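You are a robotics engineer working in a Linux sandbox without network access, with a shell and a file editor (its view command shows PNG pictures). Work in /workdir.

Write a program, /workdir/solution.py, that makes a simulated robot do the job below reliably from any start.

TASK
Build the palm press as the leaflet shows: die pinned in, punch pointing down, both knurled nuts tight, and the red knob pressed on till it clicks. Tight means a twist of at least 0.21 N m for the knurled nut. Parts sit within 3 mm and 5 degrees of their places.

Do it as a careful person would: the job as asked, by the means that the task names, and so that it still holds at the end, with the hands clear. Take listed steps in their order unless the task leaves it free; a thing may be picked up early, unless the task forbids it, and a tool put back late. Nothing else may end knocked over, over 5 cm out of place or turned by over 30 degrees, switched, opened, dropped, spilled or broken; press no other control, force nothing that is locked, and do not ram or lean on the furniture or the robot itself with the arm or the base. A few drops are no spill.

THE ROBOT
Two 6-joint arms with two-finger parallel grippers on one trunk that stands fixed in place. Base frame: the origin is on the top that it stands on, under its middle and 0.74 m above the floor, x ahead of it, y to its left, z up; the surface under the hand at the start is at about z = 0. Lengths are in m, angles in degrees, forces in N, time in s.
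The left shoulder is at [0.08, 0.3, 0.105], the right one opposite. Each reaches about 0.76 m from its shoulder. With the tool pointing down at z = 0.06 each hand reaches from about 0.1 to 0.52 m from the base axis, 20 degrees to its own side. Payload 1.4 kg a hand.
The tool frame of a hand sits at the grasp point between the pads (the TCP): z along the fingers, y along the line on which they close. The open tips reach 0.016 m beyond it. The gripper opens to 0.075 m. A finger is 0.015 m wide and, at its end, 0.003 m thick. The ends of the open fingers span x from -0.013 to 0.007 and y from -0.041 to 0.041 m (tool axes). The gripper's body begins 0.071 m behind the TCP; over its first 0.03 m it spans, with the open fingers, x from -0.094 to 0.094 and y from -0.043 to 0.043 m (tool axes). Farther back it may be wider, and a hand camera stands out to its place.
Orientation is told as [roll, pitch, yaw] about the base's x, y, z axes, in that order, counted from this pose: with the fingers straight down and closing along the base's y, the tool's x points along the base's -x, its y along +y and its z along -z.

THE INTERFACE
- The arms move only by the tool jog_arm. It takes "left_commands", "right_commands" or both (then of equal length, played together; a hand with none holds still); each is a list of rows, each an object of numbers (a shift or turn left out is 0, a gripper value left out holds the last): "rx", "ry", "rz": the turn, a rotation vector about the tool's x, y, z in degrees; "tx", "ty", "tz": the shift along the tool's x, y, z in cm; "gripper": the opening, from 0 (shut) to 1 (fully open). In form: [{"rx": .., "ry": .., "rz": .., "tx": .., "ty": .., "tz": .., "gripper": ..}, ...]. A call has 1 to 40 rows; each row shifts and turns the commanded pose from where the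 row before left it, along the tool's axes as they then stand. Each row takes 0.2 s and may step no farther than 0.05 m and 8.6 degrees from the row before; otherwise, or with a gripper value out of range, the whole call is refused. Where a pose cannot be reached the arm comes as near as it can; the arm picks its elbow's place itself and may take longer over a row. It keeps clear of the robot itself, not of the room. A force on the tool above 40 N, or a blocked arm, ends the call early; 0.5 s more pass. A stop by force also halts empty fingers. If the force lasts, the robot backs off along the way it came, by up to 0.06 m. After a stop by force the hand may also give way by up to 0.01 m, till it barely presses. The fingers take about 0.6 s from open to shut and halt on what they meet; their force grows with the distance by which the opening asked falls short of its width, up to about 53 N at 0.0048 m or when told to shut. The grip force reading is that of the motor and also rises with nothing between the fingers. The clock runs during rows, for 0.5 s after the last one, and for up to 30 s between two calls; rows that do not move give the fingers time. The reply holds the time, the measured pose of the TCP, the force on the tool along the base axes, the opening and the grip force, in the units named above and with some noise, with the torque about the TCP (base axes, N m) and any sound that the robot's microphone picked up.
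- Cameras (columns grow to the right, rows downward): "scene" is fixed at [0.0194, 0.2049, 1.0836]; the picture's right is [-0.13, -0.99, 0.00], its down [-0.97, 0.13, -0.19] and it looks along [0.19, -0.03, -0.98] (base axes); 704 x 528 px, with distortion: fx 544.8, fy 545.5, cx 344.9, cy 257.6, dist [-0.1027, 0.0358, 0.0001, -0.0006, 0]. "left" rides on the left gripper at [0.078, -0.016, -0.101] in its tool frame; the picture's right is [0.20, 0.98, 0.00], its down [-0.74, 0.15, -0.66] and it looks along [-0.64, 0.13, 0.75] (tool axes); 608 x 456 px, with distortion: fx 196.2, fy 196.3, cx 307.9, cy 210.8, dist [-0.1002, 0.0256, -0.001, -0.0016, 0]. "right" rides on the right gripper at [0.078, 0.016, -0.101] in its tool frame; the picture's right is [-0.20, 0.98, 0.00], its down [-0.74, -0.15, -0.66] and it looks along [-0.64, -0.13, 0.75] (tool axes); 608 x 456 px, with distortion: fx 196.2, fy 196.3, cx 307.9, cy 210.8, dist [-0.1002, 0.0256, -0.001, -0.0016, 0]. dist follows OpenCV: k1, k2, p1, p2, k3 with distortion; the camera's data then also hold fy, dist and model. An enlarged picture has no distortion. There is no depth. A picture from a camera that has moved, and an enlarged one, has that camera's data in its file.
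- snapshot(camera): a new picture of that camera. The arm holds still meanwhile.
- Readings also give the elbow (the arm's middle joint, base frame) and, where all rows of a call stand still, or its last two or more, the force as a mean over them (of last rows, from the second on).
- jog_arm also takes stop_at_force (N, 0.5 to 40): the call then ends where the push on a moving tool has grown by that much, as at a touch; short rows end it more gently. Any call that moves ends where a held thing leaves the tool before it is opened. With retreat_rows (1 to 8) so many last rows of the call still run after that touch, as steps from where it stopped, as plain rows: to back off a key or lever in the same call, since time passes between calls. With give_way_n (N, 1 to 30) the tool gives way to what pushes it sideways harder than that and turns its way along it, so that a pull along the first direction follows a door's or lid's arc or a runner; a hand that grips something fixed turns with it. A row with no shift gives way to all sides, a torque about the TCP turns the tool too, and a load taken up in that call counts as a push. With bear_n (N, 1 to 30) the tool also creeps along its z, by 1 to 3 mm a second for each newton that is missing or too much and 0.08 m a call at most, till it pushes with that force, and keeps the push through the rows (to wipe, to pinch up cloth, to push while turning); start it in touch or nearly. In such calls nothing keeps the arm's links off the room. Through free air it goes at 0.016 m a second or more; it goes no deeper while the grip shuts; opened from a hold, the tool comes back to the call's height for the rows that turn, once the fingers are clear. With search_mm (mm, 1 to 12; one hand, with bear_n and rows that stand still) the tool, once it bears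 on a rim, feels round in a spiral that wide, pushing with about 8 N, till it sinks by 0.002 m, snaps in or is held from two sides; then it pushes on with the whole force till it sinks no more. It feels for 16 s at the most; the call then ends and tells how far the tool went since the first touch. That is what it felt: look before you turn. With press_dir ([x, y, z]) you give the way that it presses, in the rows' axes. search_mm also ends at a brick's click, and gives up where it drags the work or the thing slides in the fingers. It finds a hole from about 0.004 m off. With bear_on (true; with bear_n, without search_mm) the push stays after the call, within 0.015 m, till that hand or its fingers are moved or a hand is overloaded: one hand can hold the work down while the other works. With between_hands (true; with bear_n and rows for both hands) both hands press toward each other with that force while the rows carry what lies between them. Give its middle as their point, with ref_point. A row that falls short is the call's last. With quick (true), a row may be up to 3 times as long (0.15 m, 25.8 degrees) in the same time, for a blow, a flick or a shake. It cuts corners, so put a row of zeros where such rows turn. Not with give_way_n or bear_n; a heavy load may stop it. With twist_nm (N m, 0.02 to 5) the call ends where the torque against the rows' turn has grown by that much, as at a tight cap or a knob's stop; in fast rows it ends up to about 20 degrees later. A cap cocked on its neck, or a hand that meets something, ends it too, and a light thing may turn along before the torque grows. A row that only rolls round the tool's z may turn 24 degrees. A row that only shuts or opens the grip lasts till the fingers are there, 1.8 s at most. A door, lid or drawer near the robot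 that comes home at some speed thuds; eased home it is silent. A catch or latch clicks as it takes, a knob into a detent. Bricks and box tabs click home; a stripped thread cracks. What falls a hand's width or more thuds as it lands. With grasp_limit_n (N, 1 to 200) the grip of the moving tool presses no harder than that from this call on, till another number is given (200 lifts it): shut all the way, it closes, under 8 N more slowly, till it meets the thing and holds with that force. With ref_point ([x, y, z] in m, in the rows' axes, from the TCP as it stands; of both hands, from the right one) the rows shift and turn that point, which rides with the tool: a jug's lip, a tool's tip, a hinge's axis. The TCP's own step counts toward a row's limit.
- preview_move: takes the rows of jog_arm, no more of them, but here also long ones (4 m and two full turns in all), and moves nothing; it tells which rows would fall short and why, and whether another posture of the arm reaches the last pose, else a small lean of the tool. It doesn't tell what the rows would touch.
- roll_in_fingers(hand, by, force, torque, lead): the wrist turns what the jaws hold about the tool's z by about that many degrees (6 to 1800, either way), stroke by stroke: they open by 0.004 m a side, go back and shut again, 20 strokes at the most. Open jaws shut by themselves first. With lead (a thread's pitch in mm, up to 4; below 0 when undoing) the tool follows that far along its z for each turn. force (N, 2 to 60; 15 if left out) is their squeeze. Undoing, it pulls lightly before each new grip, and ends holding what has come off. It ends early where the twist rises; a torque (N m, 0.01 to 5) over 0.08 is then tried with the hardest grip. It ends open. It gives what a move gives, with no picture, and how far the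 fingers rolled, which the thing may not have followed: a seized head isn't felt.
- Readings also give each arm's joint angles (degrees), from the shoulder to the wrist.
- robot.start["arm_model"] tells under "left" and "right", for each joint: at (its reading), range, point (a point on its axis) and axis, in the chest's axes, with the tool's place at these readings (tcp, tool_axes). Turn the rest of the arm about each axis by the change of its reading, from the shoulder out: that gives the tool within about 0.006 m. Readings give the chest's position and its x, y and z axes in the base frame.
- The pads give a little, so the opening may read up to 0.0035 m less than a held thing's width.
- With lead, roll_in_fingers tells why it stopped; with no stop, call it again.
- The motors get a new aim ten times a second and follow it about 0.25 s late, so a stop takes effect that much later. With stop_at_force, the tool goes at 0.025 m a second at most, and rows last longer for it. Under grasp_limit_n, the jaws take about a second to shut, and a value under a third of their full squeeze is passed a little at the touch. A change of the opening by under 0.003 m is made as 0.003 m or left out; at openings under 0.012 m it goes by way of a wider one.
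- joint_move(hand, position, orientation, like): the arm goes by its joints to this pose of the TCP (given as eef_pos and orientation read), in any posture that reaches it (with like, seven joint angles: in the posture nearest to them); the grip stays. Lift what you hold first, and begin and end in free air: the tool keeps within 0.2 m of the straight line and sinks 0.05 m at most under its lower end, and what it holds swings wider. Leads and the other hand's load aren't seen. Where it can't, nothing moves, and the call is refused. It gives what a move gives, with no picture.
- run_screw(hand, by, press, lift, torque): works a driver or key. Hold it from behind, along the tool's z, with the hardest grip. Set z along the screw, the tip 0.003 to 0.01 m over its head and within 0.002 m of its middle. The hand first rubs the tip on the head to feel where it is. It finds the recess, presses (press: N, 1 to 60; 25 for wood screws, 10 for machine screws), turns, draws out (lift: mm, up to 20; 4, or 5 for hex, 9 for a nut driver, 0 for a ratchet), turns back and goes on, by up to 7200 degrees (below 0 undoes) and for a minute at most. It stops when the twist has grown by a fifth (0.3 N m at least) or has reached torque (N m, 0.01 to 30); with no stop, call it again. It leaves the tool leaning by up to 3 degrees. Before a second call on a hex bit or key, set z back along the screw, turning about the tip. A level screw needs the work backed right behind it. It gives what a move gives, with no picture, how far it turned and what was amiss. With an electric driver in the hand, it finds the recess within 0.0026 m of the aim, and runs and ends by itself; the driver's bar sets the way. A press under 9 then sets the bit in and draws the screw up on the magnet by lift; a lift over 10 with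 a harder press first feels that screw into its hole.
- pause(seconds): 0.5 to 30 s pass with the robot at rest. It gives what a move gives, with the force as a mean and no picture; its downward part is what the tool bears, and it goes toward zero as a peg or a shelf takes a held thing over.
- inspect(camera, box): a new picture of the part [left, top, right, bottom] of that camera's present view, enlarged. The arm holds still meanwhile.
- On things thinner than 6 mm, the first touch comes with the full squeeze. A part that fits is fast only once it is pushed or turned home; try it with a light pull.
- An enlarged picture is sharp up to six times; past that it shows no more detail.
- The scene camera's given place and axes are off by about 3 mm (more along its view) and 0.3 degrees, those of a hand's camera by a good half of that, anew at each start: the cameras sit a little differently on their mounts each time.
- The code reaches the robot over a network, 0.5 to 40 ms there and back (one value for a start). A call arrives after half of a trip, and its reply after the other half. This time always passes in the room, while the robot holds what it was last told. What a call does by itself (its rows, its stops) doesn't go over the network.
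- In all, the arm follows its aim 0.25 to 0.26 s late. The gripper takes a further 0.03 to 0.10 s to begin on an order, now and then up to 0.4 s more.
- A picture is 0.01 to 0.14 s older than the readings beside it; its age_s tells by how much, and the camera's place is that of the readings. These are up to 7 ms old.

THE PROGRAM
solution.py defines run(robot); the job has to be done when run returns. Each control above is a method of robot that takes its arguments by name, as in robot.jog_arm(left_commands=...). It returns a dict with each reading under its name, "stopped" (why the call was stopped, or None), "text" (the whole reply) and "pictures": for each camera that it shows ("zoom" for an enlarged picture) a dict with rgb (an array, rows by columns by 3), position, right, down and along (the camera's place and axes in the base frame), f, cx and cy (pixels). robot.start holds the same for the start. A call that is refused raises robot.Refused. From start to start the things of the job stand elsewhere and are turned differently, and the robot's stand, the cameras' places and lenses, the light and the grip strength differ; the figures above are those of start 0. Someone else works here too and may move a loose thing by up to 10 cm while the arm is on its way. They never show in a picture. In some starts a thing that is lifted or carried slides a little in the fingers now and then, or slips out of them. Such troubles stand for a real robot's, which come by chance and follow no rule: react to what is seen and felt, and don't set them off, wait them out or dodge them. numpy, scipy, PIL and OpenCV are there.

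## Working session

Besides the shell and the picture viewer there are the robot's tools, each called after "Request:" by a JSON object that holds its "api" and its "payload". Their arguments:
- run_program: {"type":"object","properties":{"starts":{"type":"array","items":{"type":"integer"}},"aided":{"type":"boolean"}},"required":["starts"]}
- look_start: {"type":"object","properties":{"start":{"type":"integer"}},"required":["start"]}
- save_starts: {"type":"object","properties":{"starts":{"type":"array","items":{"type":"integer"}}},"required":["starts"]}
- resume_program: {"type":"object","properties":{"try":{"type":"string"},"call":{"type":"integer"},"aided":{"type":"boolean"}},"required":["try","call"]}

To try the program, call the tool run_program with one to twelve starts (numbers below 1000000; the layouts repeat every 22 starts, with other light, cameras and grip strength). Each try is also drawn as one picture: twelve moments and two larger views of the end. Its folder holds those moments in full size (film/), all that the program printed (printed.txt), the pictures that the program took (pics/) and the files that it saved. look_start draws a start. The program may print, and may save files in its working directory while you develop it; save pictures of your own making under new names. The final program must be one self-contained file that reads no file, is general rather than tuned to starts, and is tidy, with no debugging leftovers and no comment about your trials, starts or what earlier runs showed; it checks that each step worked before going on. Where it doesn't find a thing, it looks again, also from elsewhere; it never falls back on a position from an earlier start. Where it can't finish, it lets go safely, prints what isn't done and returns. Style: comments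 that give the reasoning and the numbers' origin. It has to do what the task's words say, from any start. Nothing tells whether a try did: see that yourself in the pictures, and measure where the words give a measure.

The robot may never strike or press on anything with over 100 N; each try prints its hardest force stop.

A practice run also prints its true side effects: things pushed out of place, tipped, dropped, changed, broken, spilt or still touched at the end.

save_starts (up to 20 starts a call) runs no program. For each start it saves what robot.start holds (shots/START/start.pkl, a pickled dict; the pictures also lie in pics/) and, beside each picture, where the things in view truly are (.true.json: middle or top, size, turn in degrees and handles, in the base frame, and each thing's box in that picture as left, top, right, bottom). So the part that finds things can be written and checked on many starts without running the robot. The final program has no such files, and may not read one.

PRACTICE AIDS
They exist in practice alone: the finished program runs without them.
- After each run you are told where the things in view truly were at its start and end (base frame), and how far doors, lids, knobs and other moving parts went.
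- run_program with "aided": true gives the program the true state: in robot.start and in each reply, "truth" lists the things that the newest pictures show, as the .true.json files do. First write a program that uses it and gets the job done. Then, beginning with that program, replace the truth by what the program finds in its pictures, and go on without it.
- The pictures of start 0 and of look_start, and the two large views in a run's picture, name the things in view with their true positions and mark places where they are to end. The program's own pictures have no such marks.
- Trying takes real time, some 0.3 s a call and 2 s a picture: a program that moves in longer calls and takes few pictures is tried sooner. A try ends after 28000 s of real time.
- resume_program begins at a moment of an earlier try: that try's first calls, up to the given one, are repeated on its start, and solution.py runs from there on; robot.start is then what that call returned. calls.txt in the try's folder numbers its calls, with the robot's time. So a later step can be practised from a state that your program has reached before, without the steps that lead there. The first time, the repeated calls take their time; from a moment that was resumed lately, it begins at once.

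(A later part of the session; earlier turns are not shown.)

View /workdir/view/a.png

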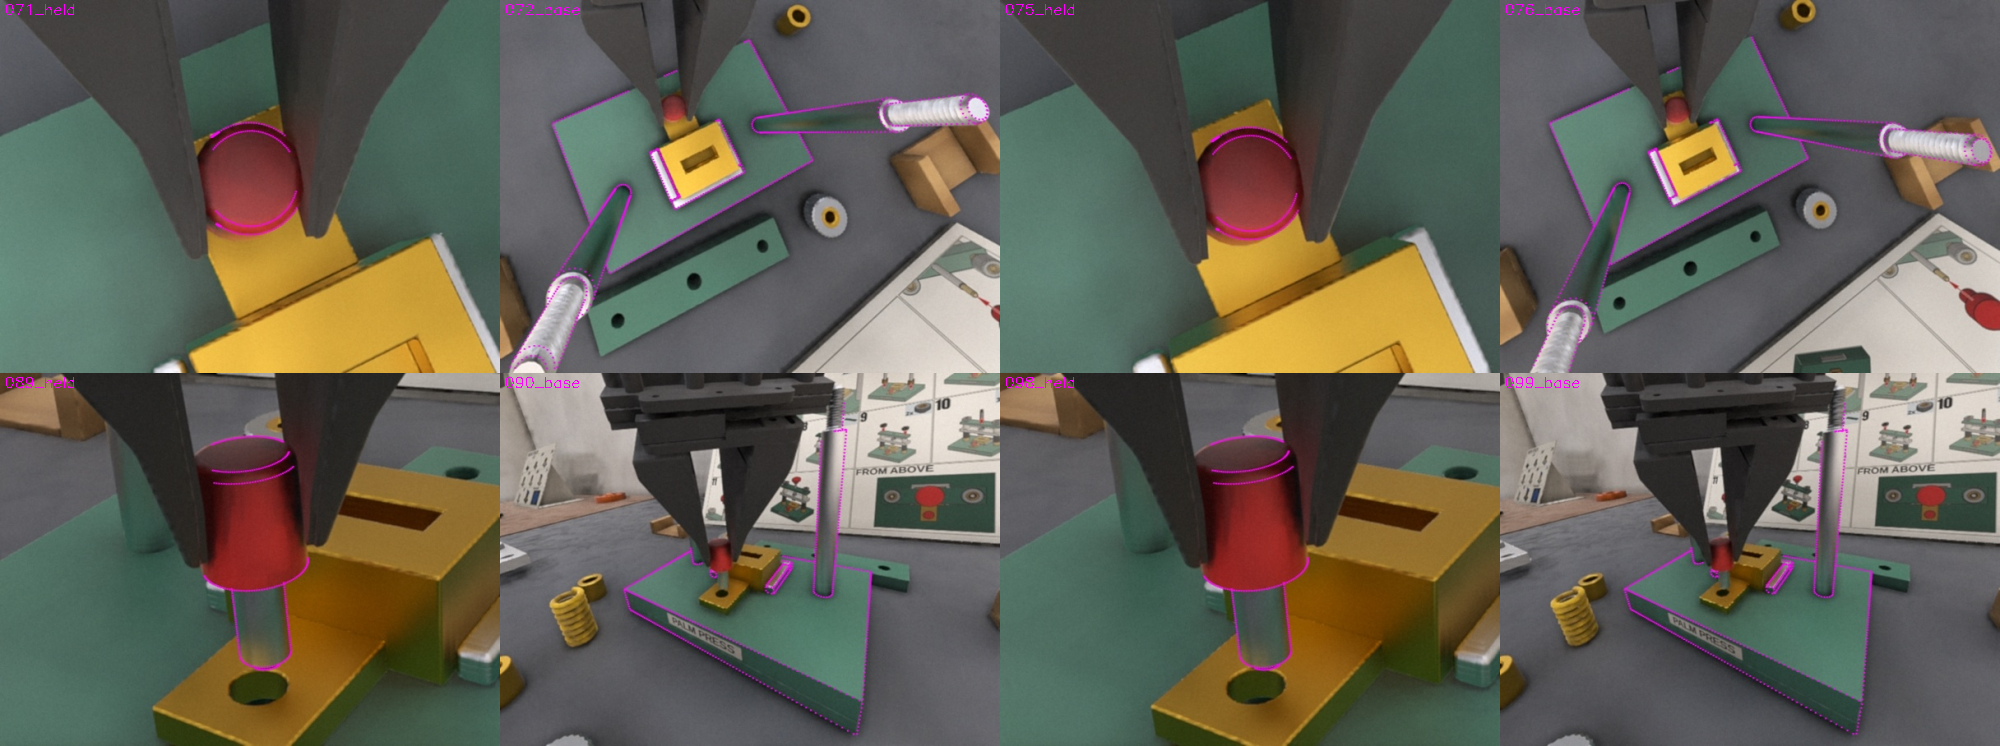

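```bash
cd /workdir/dev; wc -l src/*.py; cat src/70_handling.py
```

```text
   115 src/10_geometry.py
   161 src/20_shapes.py
   133 src/25_things.py
   155 src/30_pictures.py
   122 src/35_colours.py
   152 src/40_arm.py
   263 src/45_hand.py
   181 src/50_table.py
   273 src/55_finding.py
   113 src/60_survey.py
   607 src/70_handling.py
   114 src/80_fastening.py
   197 src/90_job.py
  2586 total


# ---------------------------------------------------------------- choosing a grip

SPARE_GAP = 14 * MM     # the fingers open this much wider than the part to go round it
SQUEEZE = 8 * MM        # this much narrower to hold it; the full force comes from 4.8 mm on
LET_GO = 5 * MM         # and this much to let go of it in the press
LIFT = 45 * MM          # a part goes straight up so far: over its neighbours, the rod out of its block
# The table lets the hand lean about 40 degrees to its back and 50 to the camera's side.
ANY_TILT = (-44, -37, -30, -20, -10, 0, 10, 20, 30, 40, 47, 54)


class Grip:
    """The tool's pose in a part's frame, and the width that the fingers close on."""

    def __init__(self, T, width, liking=1.0, key=None, slant=(0, 0, 0)):
        self.T, self.width, self.liking, self.key, self.slant = T, width, liking, key, slant

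    def over(self, T, height):
        """The tool's pose on its way down to the part at T; `slant` is that way's in the part's frame."""
        return pose(at=height * (UP + T[:3, :3] @ self.slant)) @ T @ self.T


def closing_axes(kind, T, axis):
    """The directions, level or nearly, in which the fingers can close along this axis of a part at T."""
    if kind.round and not axis[2]:
        if abs(T[2, 2]) > 0.98:
            return [T[:3, :3] @ rz(angle * DEG) @ axis for angle in range(0, 360, 15)]
        across = np.cross(T[:3, 2], UP)
        return [across / norm(across), -across / norm(across)]
    return [T[:3, :3] @ axis * sense for sense in (1, -1) if abs(T[2, :3] @ axis) < 0.35]


def grips_on(kind, T, tilts, floor):
    """Ways to take a part that lies at T: pads level, fingers down or leaning along the pads."""
    floor = max(floor, apply(T, kind.corners)[:, 2].min())
    for number, (point, axis, width, below, liking) in enumerate(kind.grips):
        pinch = apply(T, point)
        for (way, closing), tilt in itertools.product(enumerate(closing_axes(kind, T, axis)), np.array(tilts) * DEG):
            rot = hand(pinch, np.arctan2(-closing[0], closing[1]), tilt)[:3, :3]
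            rot = turn(np.cross(rot[:, 1], closing)) @ rot
            by_socket = kind is RAM and number == BY_SOCKET
            if by_socket:
                # The socket is only 8 mm long, so the tips' leading corner goes right up to the plate.
                if rot[:, 2] @ T[:3, 2] > -0.55:
                    continue
                pad = np.array([-7 * MM * np.sign(rot[:, 0] @ T[:3, 2]), 0, TIP_DEPTH])
            else:
                # The lowest corner of the 14 mm wide tips stays 2.5 mm over the table. Where that
                # leaves too little of the pads on a low part, the pinch moves toward that corner.
                drop = min(below, pinch[2] - floor - 2.5 * MM) - 7 * MM * abs(np.sin(tilt))
                depth = max(TIP_DEPTH - drop / np.cos(tilt), 0)
                aside = min(max(depth - 14 * MM, 0) / max(np.tan(abs(tilt)), 0.1), 5 * MM) * np.sign(tilt)
                pad = np.array([aside, 0, min(depth, 14 * MM)])
            # Grips near 15 degrees give the camera its best view of the part in the fingers,
            # and a ram plate that stands upright is safer held by its plate.
            liked = liking * (1 - 0.25 * abs(tilt - 15 * DEG)) * (0.1 if by_socket and T[2, 2] > 0.9 else 1)
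            pads = [(pad, liked)]
            if from_arms(pinch) < 0.12:
                # Next to an arm's foot the hand gains room by taking the part 4 mm off the pads' middle.
                along = np.cross(closing, UP)
                off = pad - 4 * MM * np.sign(along @ from_foot(pinch)) * along @ rot
                pads += [(off, 0.7 * liked)] * bool(abs(off[0]) < 5 * MM and off[2] < 14.5 * MM)
            for pad, liked in pads:
                grip = inv(T) @ pose(rot, pinch - rot @ pad)
                # Grips that differ only by a turn of a round part serve alike at the other end.
                key = (number, *np.round(grip[2] * [20, 20, 20, 500]), round(norm(grip[:2, 3]) * 500),
                       0 if kind.round else way)
                yield Grip(grip, width, liked, key, 0.5 * UP * by_socket)


class Seat:
    """A part's place in the press: its pose T there, and how it gets there.

    entries: heights over T at which it meets something that it has to slip over or into, the
    first one first; marks: the points of the part that meet it; slides: it may be let go on the
    way down, once the post comes near the palm; flat: 0 to 1, the merit left to a hand that leans
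    over 50 degrees there, which is low for parts that are better stood up on the table first.
    """

    def __init__(self, table, kind, x, y, z, entries, marks=((0, 0, 0),), slides=False, hover=12, flat=0.1):
        self.kind, self.T = kind, table.base.T @ shift(x * MM, y * MM, z * MM)
        self.entries, self.marks, self.slides = np.array(entries) * MM, np.array(marks) * MM, slides
        self.hover, self.flat = self.entries[0] + hover * MM, flat
        self.relays = []    # where a part for it has been set down so far, to be taken another way

    def poses(self):
        turns = [spin(angle * DEG) for angle in range(0, 360, 15)] if self.kind.round else [np.eye(4)]
        return [self.T @ turned @ alike for turned in turns for alike in self.kind.alike]


def comfort(q):
    """0 to 1: room to the joints' ends, and distance from the wrist's singular sideways posture."""
    room = np.minimum(joint_room(q), 75 * DEG - np.abs(np.nan_to_num(q[..., 4]) - np.pi / 2)).min(-1)
    return ramp(room, 1.5 * DEG, 8.5 * DEG)


def joints_above(arm, tools, heights):
    """Joint angles for each tool pose raised by each of the heights."""
    raised_tools = np.repeat(np.array(tools)[:, None], len(heights), axis=1)
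    raised_tools[..., 2, 3] += heights
    return arm.error.joints(raised_tools).reshape(len(tools), len(heights), 6)


def pick_merit(table, arm, thing, T, grip, q):
    """0 to 1 for a pick with joint angles q (from the grip up); 0 where the hand has no room."""
    gap = min(grip.width + SPARE_GAP, FULL_GAP)
    room = table.clearance(arm, q, gap, table.standing(thing), floor=False).min()
    skin = apply(grip.T, hand_skin(arm.side, gap))
    itself = Thing(thing.kind, np.eye(4)).distance(skin).min()
    room = min(room, apply(T @ grip.T, BODY_SKIN[arm.side])[:, 2].min())
    clear = room > 2 * MM and itself > 1 * MM and apply(T, skin)[:, 2].min() > 1.5 * MM
    return np.interp(room / MM, (2, 6, 15), (0.05, 0.4, 1)) if clear else 0


def plan_seating(table, arm, seat, grip, thing, planned=()):
    """The best of the seat's equal poses for this grip: (merit, pose, height to let go at)."""
    poses = [T for T in [*planned, *seat.poses()] if (T @ grip.T)[2, 2] < 0.1]
    if not poses:
        return 0, None, None
    heights = np.linspace(0, seat.hover, int(seat.hover / (6 * MM)) + 2)
    q = joints_above(arm, [T @ grip.T for T in poses], heights[[0, -1]])
    if seat.kind is NUT:
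        # There has to be room for a quarter turn clockwise.
        q = np.hstack([q, joints_above(arm, [T @ spin(-90 * DEG) @ grip.T for T in poses], [0])])
    # The nearer arm is the stiffer and the more exact one.
    merits = (comfort(q) * (1 - 0.3 * np.abs(np.nan_to_num(q[:, 0, 5])) / np.pi)
              * (1.25 - norm(seat.T[:2, 3] - ARM_BASE[arm.side][:2])))
    merits *= np.interp([np.arccos(-(T @ grip.T)[2, 2] * 0.999) / DEG for T in poses], (42, 50), (1, seat.flat))
    best = 0, None, None
    for k in np.argsort(-merits)[:8]:
        if merits[k] <= best[0]:
            break
        path = joints_above(arm, [poses[k] @ grip.T], heights)[0]
        room = table.clearance(arm, np.nan_to_num(path), grip.width + LET_GO, table.standing(thing))
        lowest = 0
        if seat.slides:
            lowest = 1 + max(np.flatnonzero(room < 5 * MM), default=-1)
            if lowest >= len(heights) or heights[lowest] > 60 * MM:
                continue
        least = room[lowest:].min()
        merit = merits[k] * np.interp(least, (-1 * MM, 0, 5 * MM), (0, 0.5, 1)) * (1 - 3 * heights[lowest])
        if merit > best[0]:
            best = merit, poses[k], heights[lowest]
    return best


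def reachable_grips(table, thing, T, tilts):
    """(merit, arm, grip, joint path) for each grip on the part at T that an arm reaches; best first."""
    options, grips = [], list(grips_on(thing.kind, T, tilts, table.floor(apply(T, thing.kind.middle))))
    for arm in table.arms if grips else ():
        paths = arm.error.joints([grip.over(T, height) for grip in grips
                                  for height in np.linspace(0, LIFT, 4)]).reshape(-1, 4, 6)
        for grip, path, ease in zip(grips, paths, comfort(paths)):
            if ease > 0:
                liking = grip.liking * (1 - 0.1 * abs(path[0, 5]) / np.pi)
                liking *= 0.1 ** sum(np.abs(path[0] - q).max() < 20 * DEG for q in arm.shunned)
                options.append((ease * liking, arm, grip, path))
    return sorted(options, key=lambda option: -option[0])


class Plan:
    """Which arm takes a part by which grip, the pose it goes to, and how far over it it is let go."""

    def __init__(self, merit=0.0, arm=None, grip=None, goal=None, release=0.0):
        self.merit, self.arm, self.grip, self.goal, self.release = merit, arm, grip, goal, release


def tipped(kind, T):
    """How far a part is from upright; lying on a face that it is gripped by counts as worse."""
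    on_grip_face = not kind.round and abs(T[2, :3] @ kind.grips[0][1]) > 0.7
    return min(lean_of(T @ alike) for alike in kind.alike) + 45 * DEG * on_grip_face


def plan_direct(table, thing, T, seat, seatings):
    """The best way from pose T on the table straight to the seat; `seatings` saves work between calls."""
    best = Plan()
    tilts = ANY_TILT if tipped(thing.kind, T) > 30 * DEG else range(-10, 41, 10)
    for merit, arm, grip, path in reachable_grips(table, thing, T, tilts):
        if merit <= best.merit:
            break
        if (arm, grip.key) not in seatings:
            seatings[arm, grip.key] = grip, plan_seating(table, arm, seat, grip, thing)
        like, (seating, goal, release) = seatings[arm, grip.key]
        if merit * seating > best.merit:
            merit *= seating * pick_merit(table, arm, thing, T, grip, path)
            if merit > best.merit:
                best = Plan(merit, arm, grip, goal @ spin(yaw_of(like.T @ inv(grip.T)) * thing.kind.round), release)
    return best


def free_spots(table, thing):
    """Places on the table with room for the part and a hand, well apart, the roomiest first."""
    spots = np.mgrid[0.14:0.43:0.02, -0.5:0.51:0.02, 0.01:0.02].reshape(3, -1).T
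    room = nearest(spots[:, None], table.standing(thing) + MAST + KEPT_OUT, 0.2) - thing.kind.radius
    merit = np.minimum(room, 0.06) - 0.3 * np.abs(from_arms(spots) - 0.28) - 0.03 * np.abs(spots[:, 1])
    chosen = []
    for k in np.argsort(-merit):
        if room[k] > 10 * MM and all(norm(spots[k] - other) > 0.06 for other in chosen):
            chosen.append(spots[k])
    return chosen[:12]


def ways_to_set_down(arm, kind, T, grip):
    """Poses over the origin that a turn about the closing axis brings the part into.

    Yields (merit, the rest, the pose to let go at). Where the hand would meet the table first, the
    part is let go a little short of its rest or a few millimetres over it, and settles by itself.
    """
    closing, skin = grip.T[:3, 1], apply(grip.T, hand_skin(arm.side, grip.width + LET_GO))
    ups = [(rest @ alike)[2, :3] for rest, alike in itertools.product(kind.rests, kind.alike)]
    if kind.round and abs(closing[2]) < 0.5:
        ups = [np.cross(closing, UP) * side * norm(up[:2]) + up[2] * UP for up in ups for side in (1, -1)]
    elif kind.round:
        ups = [T[2, :3]]
    for k, up in enumerate(ups):
        if abs(up @ closing) > 0.1 or any(up @ earlier > 0.99 for earlier in ups[:k]):
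            continue
        rot, options = tipping(T[:3, :3] @ up).T @ T[:3, :3], []
        for short in (0, 8, -8, 16, -16):
            goal = kind.resting(rot @ turn(closing * short * DEG))
            drop = max(3 * MM - apply(goal, skin)[:, 2].min(), 0)
            options.append((1 - abs(short) / 40 - drop / (20 * MM), kind.resting(rot), raised(goal, drop)))
        merit, rest, goal = max(options, key=lambda option: option[0])
        # The pin and the rod stand on a few millimetres, so they are not stood up from lying.
        stood_up = kind in (PIN, ROD) and up[2] > 0.9 and T[2, 2] < 0.9
        if merit > 0.2 and (goal @ grip.T)[2, 2] < -0.5 and not stood_up:
            yield merit, rest, goal


def placings(spots):
    return [shift(*spot[:2]) @ spin(yaw * DEG) for spot in spots for yaw in range(0, 360, 30)]


def plan_relay(table, thing, seat, seatings):
    """A place and pose on the table from which the part can be seated, or else stands more upright."""
    kind, best, tried = thing.kind, Plan(), {}
    places = placings([spot for spot in free_spots(table, thing)
                       if all(norm(spot[:2] - earlier[:2]) > 0.04 for earlier in seat.relays[-3:])])
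    now = tipped(kind, thing.T)
    options = []
    for merit, arm, grip, path in reachable_grips(table, thing, thing.T, ANY_TILT):
        if len(options) > 150:
            break
        merit *= pick_merit(table, arm, thing, thing.T, grip, path)
        for ease, rest, goal in ways_to_set_down(arm, kind, thing.T, grip) if merit and places else ():
            if tipped(kind, rest) < now + 15 * DEG:
                options.append((merit * ease, arm, grip, rest, goal))
    for merit, arm, grip, rest, goal in sorted(options, key=lambda option: -option[0]):
        # Without a way on to the seat, a move is still worth something if it rights the part,
        # and a little if it only gives the fingers more room.
        anyway = 0.1 if tipped(kind, rest) < now - 35 * DEG else 0.002
        q = joints_above(arm, [place @ goal @ grip.T for place in places], np.linspace(0, LIFT, 4))
        merits, looked = merit * comfort(q) * np.linspace(1, 0.9, len(q)), 0
        for k in np.argsort(-merits):
            if merits[k] * (1 if len(tried) < 40 else anyway) <= best.merit or looked >= 6:
                break
            value = merits[k] * pick_merit(table, arm, thing, places[k] @ goal, grip, q[k])
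            if value > best.merit:
                name, looked = tuple(np.round((places[k] @ rest)[:3].ravel(), 2)), looked + 1
                if name not in tried and len(tried) < 40:
                    tried[name] = plan_direct(table, thing, places[k] @ rest, seat, seatings).merit
                value *= max(min(tried.get(name, 0) / 0.5, 1), anyway)
< truncated lines 279-334 >
..."""
    reaches = (14, 10, 7, 5, 3, 3, 2)
    best = fit(kind.solids, T, [picture], spread(1.5, 1.0, 1.5, 1.5), reaches, kind.middle)[:2]
    pinch, axes = apply(tool, (0, 0, 9 * MM)), np.kron(np.eye(2), tool[:3, :3])
    along_pads = axes @ np.diag(np.r_[np.array([2, 0.7, 2]) * MM, np.array([1, 3, 1]) * DEG] ** 2) @ axes.T
    slides = np.mgrid[-7:8, -0.6:0.7:0.6, -4:13].reshape(3, -1).T * MM @ tool[:3, :3].T
    tips = [pose(at=pinch) @ pose(turn(tool[:3, 1] * tip * DEG)) @ pose(at=-pinch) for tip in range(-24, 25, 3)]
    clues, to_beat = Clues(picture, pinch, 0.6 * MM), best[1] + 0.06
    for _, start in sorted((clues.shifted(kind, tip @ T, slides) for tip in tips), key=lambda pair: -pair[0])[:3]:
        slid = fit(kind.solids, start, [picture], along_pads, reaches[1:], apply(inv(start), pinch))[:2]
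        # A shift along the view only changes the size a little, so it takes more to be believed.
        ray = (pinch - picture.eye) / norm(pinch - picture.eye)
        merit = slid[1] - 0.02 * abs((apply(slid[0] @ inv(T), pinch) - pinch) @ ray) / MM
        if merit > to_beat:
            best, to_beat = slid, merit
    return best


def measure_held(table, arm):
    """Measure how the part sits in the fingers."""
    thing, tool = arm.held, arm.pose
    kind, thing.T = thing.kind, tool @ arm.grip
    if kind is SPRING:
        # Its coils give no clear edges; its bore leaves 2.5 mm of play on the stud for what it may slide.
        return
    picture = arm.look(thing.corners, 12)
    picture.hiders += [(other.kind.solids, other.T) for other in table.things if other.built or other is table.base]
    T, agreement = fit_held(picture, kind, thing.T, tool)
    note("held", picture, kind, T, ag=agreement, moved=between(thing.T, T), grip=apply(inv(tool) @ T, kind.middle))
    keep_held(picture, arm, T)
    if agreement < max(0.3, 0.45 * thing.agreement):
        raise Trouble(f"the {kind.name} does not sit in the fingers as it was taken")
    thing.T, thing.agreement, arm.grip = T, agreement, inv(tool) @ T


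def pick(table, arm, thing, grip):
    gap = min(grip.width + SPARE_GAP, FULL_GAP)
    table.travel(arm, arm.error.joints(grip.over(thing.T, LIFT))[0], gap)
    covariance = measure_lying(table, arm, thing, doubt_of(thing.T, 5, 4) + spread(0, 1.7, 0.5, 0), 15 * MM)
    arm.line(grip.over(thing.T, 20 * MM))
    if thing.kind is not SPRING:    # from this near its coils would be taken for its rims
        measure_lying(table, arm, thing, covariance + spread(1, 0.5, 0.3, 0.3), 3 * MM)
    try:
        arm.line(grip.over(thing.T, 2 * MM), 6 * MM)
        arm.settle(thing.T @ grip.T, 0.8 * MM)
    except Barred:
        # Next to an arm's foot the last millimetres may be barred; the pads are wide enough for 3.
        if norm(between(thing.T @ grip.T, arm.pose)[:3]) > 3 * MM:
            raise
    before = arm.pose
    arm.width = grip.width
    arm.set_gap(grip.width + 3 * MM)
    arm.set_gap(grip.width - SQUEEZE, 3 * MM)
    note("shut", gap=arm.opening, force=arm.reply[arm.side + "_grip_force"], aim=between(thing.T @ grip.T, before),
         pulled=between(before, arm.pose))
    if not arm.holding:
        raise NotThere(f"the fingers closed to {arm.opening / MM:.0f} mm on the {thing.kind.name}", thing)
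    # The pads take out what the hand was off across them; what it was off along them stays.
    off = inv(arm.pose) @ thing.T @ grip.T
    arm.grip = pose(ry(turn_of(off[:3, :3])[1]), off[:3, 3] * [1, 0, 1]) @ inv(grip.T)
    arm.held, thing.agreement, thing.score = thing, 0.0, 2.0
    measure_held(table, arm)
    arm.line(raised(arm.pose, LIFT), 6 * MM)
    if not arm.holding:
        raise Trouble(f"the {thing.kind.name} stayed behind")
    if table.floor(thing.middle):
        table.withdraw(arm)


def lower(arm, goal, height, step):
    """Go down the line over `goal` to this height; False if the part is held up on the way."""
    for _ in range(30):
        now = arm.height_over(goal)
        if now < height + 1.5 * MM:
            return True
        aim = max(height, now - step)
        arm.line(raised(goal, aim) @ inv(arm.grip), 3 * MM, free=False)
        note("lower", aim=aim, off=between(raised(goal, aim), arm.pose @ arm.grip), force=arm.reply[arm.side + "_contact_force"], push=arm.push)
        astray = norm(between(goal, arm.pose @ arm.grip)[:2])
        if astray > 6 * MM:
            raise Trouble(f"the {arm.held.kind.name} is pushed {astray / MM:.0f} mm aside")
        if arm.height_over(goal) - aim > 0.7 * (now - aim) and arm.push > 6 * MM:
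            break
    return False


def let_go(table, arm, T):
    """Stop pushing, open the fingers a little and go up; the part is left at T."""
    relaxed = arm.joints(arm.pose)[0] + arm.bias
    arm.send([relaxed + arm.bearing(arm.q)])
    # The lead that bore the part's weight goes as the fingers open.
    arm.send([relaxed] * 3, arm.opening + np.array([0.5, 1, 1]) * (LET_GO + 2 * MM))
    arm.held.T, arm.held = T, None
    table.withdraw(arm)


def set_down(table, arm, goal):
    """Put the held part on the table at about this pose.

    Unless it rests on a flat face there, it may still roll or tip; then it is forgotten, and the
    place where to look for it is returned.
    """
    thing = arm.held
    table.travel(arm, arm.error.joints(raised(goal, LIFT) @ inv(arm.grip))[0])
    above = raised(goal, 10 * MM) @ inv(arm.grip)
    arm.line(above, 6 * MM)
    arm.settle(above, 1.5 * MM)
    # The table's height is known to a few millimetres here, so feel for it.
    lower(arm, goal, -10 * MM, 3 * MM)
    let_go(table, arm, raised(arm.pose @ arm.grip, -arm.height_over(goal)))
    faces = [(rest @ alike)[2, :3] for rest, alike in itertools.product(thing.kind.rests, thing.kind.alike)]
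    faces = [up for up in faces if abs(up[2] if thing.kind.round else np.abs(up).max()) > 0.999]
    if np.max(faces @ goal[2, :3]) > np.cos(3 * DEG) and abs(thing.corners[:, 2].min()) < 3 * MM:
        return None
    return table.lose(thing, thing.middle)


def put_aside(table, arm):
    """Set the held part down on a free spot, if the arm can in one of its resting poses."""
    thing, grip = arm.held, Grip(inv(arm.grip), arm.width)
    thing.T = arm.pose @ arm.grip
    goals = [goal for _, _, goal in ways_to_set_down(arm, thing.kind, thing.T, grip)]
    goals.sort(key=lambda goal: tipped(thing.kind, goal))
    for goal in [*goals, thing.kind.resting(thing.T[:3, :3])]:
        poses = [place @ goal for place in placings(free_spots(table, thing))]
        q = joints_above(arm, [T @ grip.T for T in poses], np.linspace(0, LIFT, 4))
        for k in np.argsort(-comfort(q), kind="stable")[:20]:
            if comfort(q[k]) > 0 and table.clearance(arm, q[k], arm.width, table.standing()).min() > -MM:
                return set_down(table, arm, poses[k])
    raise Trouble(f"there is no place to set the {thing.kind.name} down")


# ---------------------------------------------------------------- seating

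def stud_points(table):
    """For each stud, points on its tip and its foot."""
    return [apply(table.base.T, np.array([(x + dx, y + dy, z) for z in (POST_TOP + 8, STUD_TOP)
                                          for dx, dy in ((4, 0), (-4, 0), (0, 4), (0, -4))]) * MM)
            for x, y in POSTS]


def with_press(table, arm, picture):
    """Tell the picture about the parts that are built in or held."""
    if arm.held:
        arm.held.T = arm.pose @ arm.grip
    picture.hiders = picture.hiders + [(t.kind.solids, t.T) for t in table.things
                                       if t.built or t is arm.held]
    return picture


def sight_press(table, arm, doubt):
    """Correct the hand's pose, which may be `doubt` mm off, by pictures of the base and the studs."""
    view = with_press(table, arm, arm.view())
    studs = [points for points in stud_points(table) if view.shows(points).mean() > 0.3]
    pictures = [arm.look(table.base.corners)] + [arm.look(points, 12) for points in studs]
    camera, agreement, _ = locate_camera(
        table, [with_press(table, arm, picture) for picture in pictures], [table.base.T],
        spread(doubt, doubt, doubt / 4, doubt / 4), (16, 10, 6, 4, 3, 2))
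    # Built-in parts cover much of the base; few edges suffice if they lie just where they should.
    moved = norm(apply(arm.view().T @ inv(camera), table.base.middle) - table.base.middle)
    if agreement < (0.25 if moved < 2 * doubt * MM else 0.4):
        raise NotThere("the press is not where it was seen", table.base)
    arm.fix = camera @ inv(arm.error.tool(arm.q)[0] @ arm.error.seat())


def beside(table, arm, tool):
    """A pose near `tool` from which the held part does not cover the studs."""
    def studs_in_view(T):
        view = arm.view(T)
        view.hiders = [(arm.held.kind.solids, T @ arm.grip)]
        return with_press(table, arm, view).shows(np.vstack(stud_points(table))).mean()

    options = [tool @ shift(y=y * MM) for y in (0, 25, -25, 35, -35)]
    options = [T for T in options if joint_room(arm.joints(T))[0] > DEG and table.clearance(
        arm, arm.joints(T), arm.width, table.standing(), arm.load)[0] > 6 * MM] or [tool]
    return max(options, key=lambda T: studs_in_view(T) - 8 * norm(T[:3, 3] - tool[:3, 3]))


def hover(table, arm, seat, goal):
    """Carry the part over its seat, steered by pictures of it and of the press."""
    waiting = beside(table, arm, raised(goal, seat.hover) @ inv(arm.grip))
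    table.travel(arm, arm.error.joints(waiting)[0])
    arm.settle(waiting, 2.5 * MM)
    measure_held(table, arm)
    sight_press(table, arm, 2)
    above = raised(goal, seat.hover) @ inv(arm.grip)
    arm.line(above, 6 * MM)
    arm.settle(above, 1 * MM if seat.hover > seat.entries[0] + 20 * MM else 2.5 * MM)


def line_up(table, arm, seat, goal, entry):
    """Look again, and bring the part's marks to 2.5 mm over what they have to enter."""
    measure_held(table, arm)
    sight_press(table, arm, 0.6)
    above = raised(goal, entry + 2.5 * MM) @ inv(arm.grip)
    arm.line(above, 4 * MM)
    arm.settle(above, 0.5 * MM, apply(arm.grip, seat.marks))
    note("start", off=between(above, arm.pose))


def centre_on_stud(arm, above):
    """Touch the stud inside the held ring from four sides; the middle tells how the ring truly sits."""
    for axis in rz(heading_of(arm.pose)).T[:2]:
        touches = []
        for sense in (1, -1):
            # The play is 2.5 mm each way, the ring may be as far off, and friction takes 2 mm.
            arm.line(pose(at=sense * 7 * MM * axis) @ above @ inv(arm.grip), 3 * MM, free=False)
            touches.append((apply(arm.pose @ arm.grip, (0, 0, 8 * MM)) - above[:3, 3]) @ axis)
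        note("touch", a=touches[0], b=touches[1])
        arm.grip = inv(arm.pose) @ pose(at=-np.mean(touches) * axis) @ arm.pose @ arm.grip
    arm.line(above @ inv(arm.grip), 3 * MM)
    arm.settle(above @ inv(arm.grip), 0.5 * MM, apply(arm.grip, [(0, 0, 0)]))


def enter(table, arm, seat, goal, entry, depth):
    """Get the part past one thing that it has to slip over or into, down to `depth` over its seat."""
    def past():
        return arm.height_over(goal) < max(entry - 4 * MM, depth + 1.5 * MM)

    # A ring that has the stud inside it cannot be far off, so it is tried without another look.
    on_stud = seat.slides and entry < seat.entries[0]
    for attempt, aside in enumerate((0, 3.5, -7, 10.5, -14)):
        if not on_stud:
            if seat.kind is SPRING:
                # It is not measured in the fingers, so try to either side along the pads.
                arm.grip = shift(aside * MM) @ arm.grip
            line_up(table, arm, seat, goal, entry)
        elif attempt:
            centre_on_stud(arm, raised(goal, arm.height_over(goal)))
        if lower(arm, goal, depth, 4 * MM) or past():
            return
        rim = max(arm.height_over(goal), entry)
        # The robot's own search is a last resort where it misleads: it takes a spring's giving way
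        # for the hole, and it tips the pin and the rod in the fingers while nothing guides them.
        if attempt > 1 or not (seat.kind is SPRING or seat.kind in (PIN, ROD) and entry == seat.entries[0]):
            arm.feel_for_hole()
            note("felt", off=between(goal, arm.pose @ arm.grip), text=arm.reply["stopped"])
            if norm(between(goal, arm.pose @ arm.grip)[:2]) > 10 * MM:
                raise Trouble(f"the {seat.kind.name} has slid off")
            if past():
                return
        arm.line(raised(goal, rim + 3.5 * MM) @ inv(arm.grip), 4 * MM, free=False)
    raise Trouble(f"the {seat.kind.name} does not go in")


def insert(table, arm, seat, goal, release):
    """Lower the part over or into each thing that it meets, down to `release` over its seat."""
    def go_down(height, short):
        if not lower(arm, goal, height, 15 * MM) and arm.height_over(goal) > height + short:
            raise Trouble(f"the {seat.kind.name} is held up {arm.height_over(goal) / MM:.0f} mm over its place")

    for entry in seat.entries[seat.entries >= release]:
        go_down(entry + 4 * MM, 8 * MM)
        enter(table, arm, seat, goal, entry, max(release, entry - 6 * MM))
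    # A ring that is on its post finds the rest of the way by itself.
    go_down(release, 50 * MM if seat.slides else 5 * MM)
    note("down", by=arm.height_over(goal))


def seen_at(table, arm, thing, T, higher):
    """Look for a part at pose T in the press, or up to so much higher. Returns its pose, or None."""
    kind = thing.kind

    def shown(tool):
        view = among_things(table, arm, arm.view(tool), thing)
        return view.shows(apply(T, kind.skin)).mean()

    def best_fit(starts):
        picture = arm.look(np.vstack([apply(start, kind.corners) for start in starts]), 10)
        among_things(table, arm, picture, thing)
        seen, agreement = max((fit(kind.solids, start, [picture], spread(1, 2.5, 1.5, 1.5), (14, 10, 7, 5, 3, 3, 2),
                                   kind.middle)[:2] for start in starts), key=lambda result: result[1])
        note("after", picture, kind, seen, ag=agreement, off=between(T, seen), shown=shown(arm.pose))
        return seen, agreement

    others = sorted(views_of_base(table, arm), key=lambda q: -shown(arm.error.tool(q)[0]))[:2]
    elsewhere = [*(raised(T, height) for height in np.arange(0, higher, 5 * MM)),
                 *(pose(at=rz(angle) @ [4 * MM, 0, 0]) @ raised(T, height)
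                   for angle in np.arange(4) * np.pi / 2 for height in (0, 5 * MM))]
    found = [(None, 0.35)]
    for q in [None] * int(shown(arm.pose) > 0.4) + others:
        if q is not None:
            table.travel(arm, q, FULL_GAP)
        sight_press(table, arm, 2)
        seen, agreement = best_fit([T])
        if agreement > 0.35 and norm(apply(seen, kind.middle) - apply(T, kind.middle)) < 2.7 * MM:
            return seen
        found.append(best_fit(elsewhere))
    return max(found, key=lambda result: result[1])[0]
```

```bash
cd /workdir/dev; sed -n 275,337p src/70_handling.py; cat src/80_fastening.py
```

```text
    def __init__(self, text, thing):
        super().__init__(text)
        self.thing = thing


def lookalikes(table, kind, T):
    """What a part seen from afar may turn out to be."""
    middle = apply(T, kind.middle)
    there = shift(*middle[:2], table.floor(middle))
    if kind in (COLLAR, SPRING) and abs(T[2, 2]) > 0.9:
        # From straight above the two look alike; a view from close by shows their heights.
        return [Thing(twin, there) for twin in (COLLAR, SPRING)]
    if kind is RAM and lean_of(T) > 5 * DEG:
        # The plate shows from afar, but hardly on which side its dark punch is.
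        return [Thing(RAM, there @ spin(heading_of(T) + yaw) @ rest) for rest in RAM.rests for yaw in (0, np.pi)]
    if kind in table.astray:
        return [Thing(kind, there @ way) for rest in kind.rests for way in ways_to_lie(kind, rest)]
    return []


def measure_lying(table, arm, thing, covariance, slide):
    """Measure a part from the hand that is about to take it; returns the new covariance."""
    kind = thing.kind
    picture = among_things(table, arm, arm.look(thing.corners, 6 + slide / MM), thing)
    merit, T = Clues(picture, thing.middle, kind.radius / 25).slide(kind, thing.T, slide)
    T, agreement, covariance = max(
        (fit(kind.solids, start, [picture], covariance, (10, 7, 5, 3, 3, 2), kind.middle) for start in (T, thing.T)),
        key=lambda result: result[1])
    keep_lying(picture, kind, T)
    note("lying", picture, kind, T, merit=merit, ag=agreement, moved=between(thing.T, T), at=apply(T, kind.middle))
    if slide > 10 * MM and (others := lookalikes(table, kind, T)):
        best = best_guess(picture, [Thing(kind, T), *others], 10 * MM, 13)
        if best and best.score > LIKELY and (best.kind is not kind or all(
                (best.T @ alike)[:3, 2] @ T[:3, 2] < 0.98 for alike in kind.alike)):
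            thing.kind, thing.T, thing.score = best.kind, best.T, best.score
            raise Trouble(f"from close by it is a {best.kind.name} that leans {lean_of(best.T) / DEG:.0f} degrees")
    if merit + agreement < 0.85:
        raise NotThere(f"the {kind.name} is not where it was seen", thing)
    thing.T = T
    return covariance


def fit_held(picture, kind, T, tool):
    """The pose and agreement of a part last known at T, which may have slid or turned along the pads."""
    reaches = (14, 10, 7, 5, 3, 3, 2)
    best = fit(kind.solids, T, [picture], spread(1.5, 1.0, 1.5, 1.5), reaches, kind.middle)[:2]
    pinch, axes = apply(tool, (0, 0, 9 * MM)), np.kron(np.eye(2), tool[:3, :3])
    along_pads = axes @ np.diag(np.r_[np.array([2, 0.7, 2]) * MM, np.array([1, 3, 1]) * DEG] ** 2) @ axes.T
    slides = np.mgrid[-7:8, -0.6:0.7:0.6, -4:13].reshape(3, -1).T * MM @ tool[:3, :3].T
    tips = [pose(at=pinch) @ pose(turn(tool[:3, 1] * tip * DEG)) @ pose(at=-pinch) for tip in range(-24, 25, 3)]
    clues, to_beat = Clues(picture, pinch, 0.6 * MM), best[1] + 0.06
    for _, start in sorted((clues.shifted(kind, tip @ T, slides) for tip in tips), key=lambda pair: -pair[0])[:3]:
        slid = fit(kind.solids, start, [picture], along_pads, reaches[1:], apply(inv(start), pinch))[:2]
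        # A shift along the view only changes the size a little, so it takes more to be believed.
        ray = (pinch - picture.eye) / norm(pinch - picture.eye)
        merit = slid[1] - 0.02 * abs((apply(slid[0] @ inv(T), pinch) - pinch) @ ray) / MM
        if merit > to_beat:
            best, to_beat = slid, merit
    return best


def measure_held(table, arm):


# ---------------------------------------------------------------- screwing on a nut

# Twists in N m, over what the wrist's friction shows while the nut runs free. The job asks for
# 0.21; the margin is for the reading's error.
TWIST_AIM, TWIST_ENOUGH = 0.48, 0.33


def twist_home(arm, goal, idle):
    """Wind the soft wrist up 3 degrees at a time. Returns the greatest twist that the nut bore."""
    start, axis, borne = arm.pose, pose(at=goal[:3, 3]), 0.0
    for angle in np.arange(3, 46, 3) * DEG:
        aim = axis @ spin(-angle) @ inv(axis) @ start
        if joint_room(arm.joints(aim))[0] < DEG:
            break
        stopped = arm.send(arm.joints(aim)[[0, 0, 0]] + arm.bias)
        twist, lag = arm.reply[arm.side + "_torque"][2] - idle, between(aim, arm.pose)[5]
        note("twist", twist=str(round(twist, 2)), lag=lag / DEG, why=stopped)
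        # A twist that is real also bends the wrist, by about 11 degrees for each N m.
        if lag > 2.5 * DEG:
            borne = max(borne, twist)
        if stopped or borne > TWIST_AIM:
            break
    arm.go_slack()
    return borne


def screw_on(table, arm, seat, goal):
    """Set the held nut on its stud and run it down, in clockwise strokes as long as the arm makes."""
    def turned(angles):
        # The pads are long enough to hold the nut all along its 7 mm of thread from one height.
        return arm.joints([raised(goal, 3 * MM) @ spin(angle) @ inv(arm.grip) for angle in angles])

    def now():
        return yaw_of(inv(goal) @ arm.pose @ arm.grip)

    def swing(angle):
        """With open fingers, turn the hand round the stud to this angle."""
        arm.set_gap(arm.width + 9 * MM, 30 * MM)
        path = turned(np.linspace(now(), angle, int(abs(angle - now()) / (8 * DEG)) + 2)[1:])
        # A swing that ends short only makes the next stroke shorter.
        with contextlib.suppress(Trouble):
            arm.follow(path)

    def regrip(angle):
        swing(angle)
        arm.set_gap(arm.width - SQUEEZE, 30 * MM)
        if not arm.holding:
            raise Trouble("the nut is no longer on its stud")

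    line_up(table, arm, seat, goal, seat.entries[0])
    lower(arm, goal, 0, 3 * MM)
    note("on stud", by=arm.height_over(goal))
    angles = np.arange(120, -150, -6) * DEG
    q = turned(angles)
    barred = (comfort(q[:, None]) < 0.3) | (
        table.clearance(arm, np.nan_to_num(q), arm.width + 9 * MM, table.standing()) < 0)
    first = angles[barred & (angles > 0)].min(initial=126 * DEG) - 6 * DEG
    last = angles[barred & (angles < 0)].max(initial=-150 * DEG) + 6 * DEG
    if last > -45 * DEG:
        raise Trouble("the hand has no room to turn the nut")
    start, total, borne, idle = 0, 0, 0, []
    # The thread is 5.5 turns long.
    while total < 9 * 2 * np.pi and borne < TWIST_ENOUGH:
        stroke = turned(np.arange(start, last - DEG, -6 * DEG))
        stopped = arm.send(arm.with_lead(stroke, free=False), twist_nm=0.3)
        total += max(start - now(), 30 * DEG)
        note("stroke", total=total / DEG, tq=str(arm.reply[arm.side + "_torque"][2]), why=stopped, off=between(goal, arm.pose @ arm.grip))
        if stopped:
            regrip(min(first, last + 70 * DEG))
            borne = twist_home(arm, goal, np.clip(np.median(idle or [0.15]), 0.05, 0.3))
        else:
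            idle.append(arm.reply[arm.side + "_torque"][2])
        if borne < TWIST_ENOUGH:
            regrip(start := first)
    if borne < TWIST_ENOUGH:
        raise Trouble("the nut turns without getting tight")
    swing(0)
    print(f"The nut is tight: it bore {borne:.2f} N m after {total / (2 * np.pi):.1f} turns.")


# ---------------------------------------------------------------- pressing on the knob

def bear_down(arm, T, force):
    """Push the held part, whose pose is to stay T, straight down with this force.

    The wrist is far softer than the shoulder, so a command that merely lies lower would tip the
    hand. Instead each joint is led by the torque that this force asks of it.
    """
    q = arm.joints(T @ inv(arm.grip))[0]
    if joint_room(q) < 0:
        raise Trouble(f"the {arm.side} arm cannot press there")
    lead = arm.lifting(q, -force)
    aim = q + arm.bias + lead + arm.slack * np.clip(lead / (0.5 * DEG), -1, 1)
    return arm.send(np.linspace(inverse(arm.side, arm.command)[0], aim, 4)[[1, 2, 3, 3]])


def press_on(table, arm, seat, goal):
    """Slip the held knob over the rod's tip and press, harder by 3 N a step, till it clicks."""
    heard, force = len(arm.sounds), 1
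    insert(table, arm, seat, goal, 0)
    # 28 N here reads as about 31 N, safely under the robot's own stop at 40 N.
    while force < 28 and not {"snap", "click"} & set(arm.sounds[heard:]):
        force += 3
        stopped = bear_down(arm, raised(goal, arm.height_over(goal)), force)
        note("press", force=force, off=between(goal, arm.pose @ arm.grip), f=arm.reply[arm.side + "_contact_force"], why=stopped, heard=arm.sounds[heard:])
        if stopped:
            break
    # The ram has sunk on its springs; let it rise again gently.
    for force in range(force - 4, -1, -4):
        bear_down(arm, raised(goal, arm.height_over(goal)), force)
    if not {"snap", "click"} & set(arm.sounds[heard:]):
        raise Trouble("the knob does not click")
```

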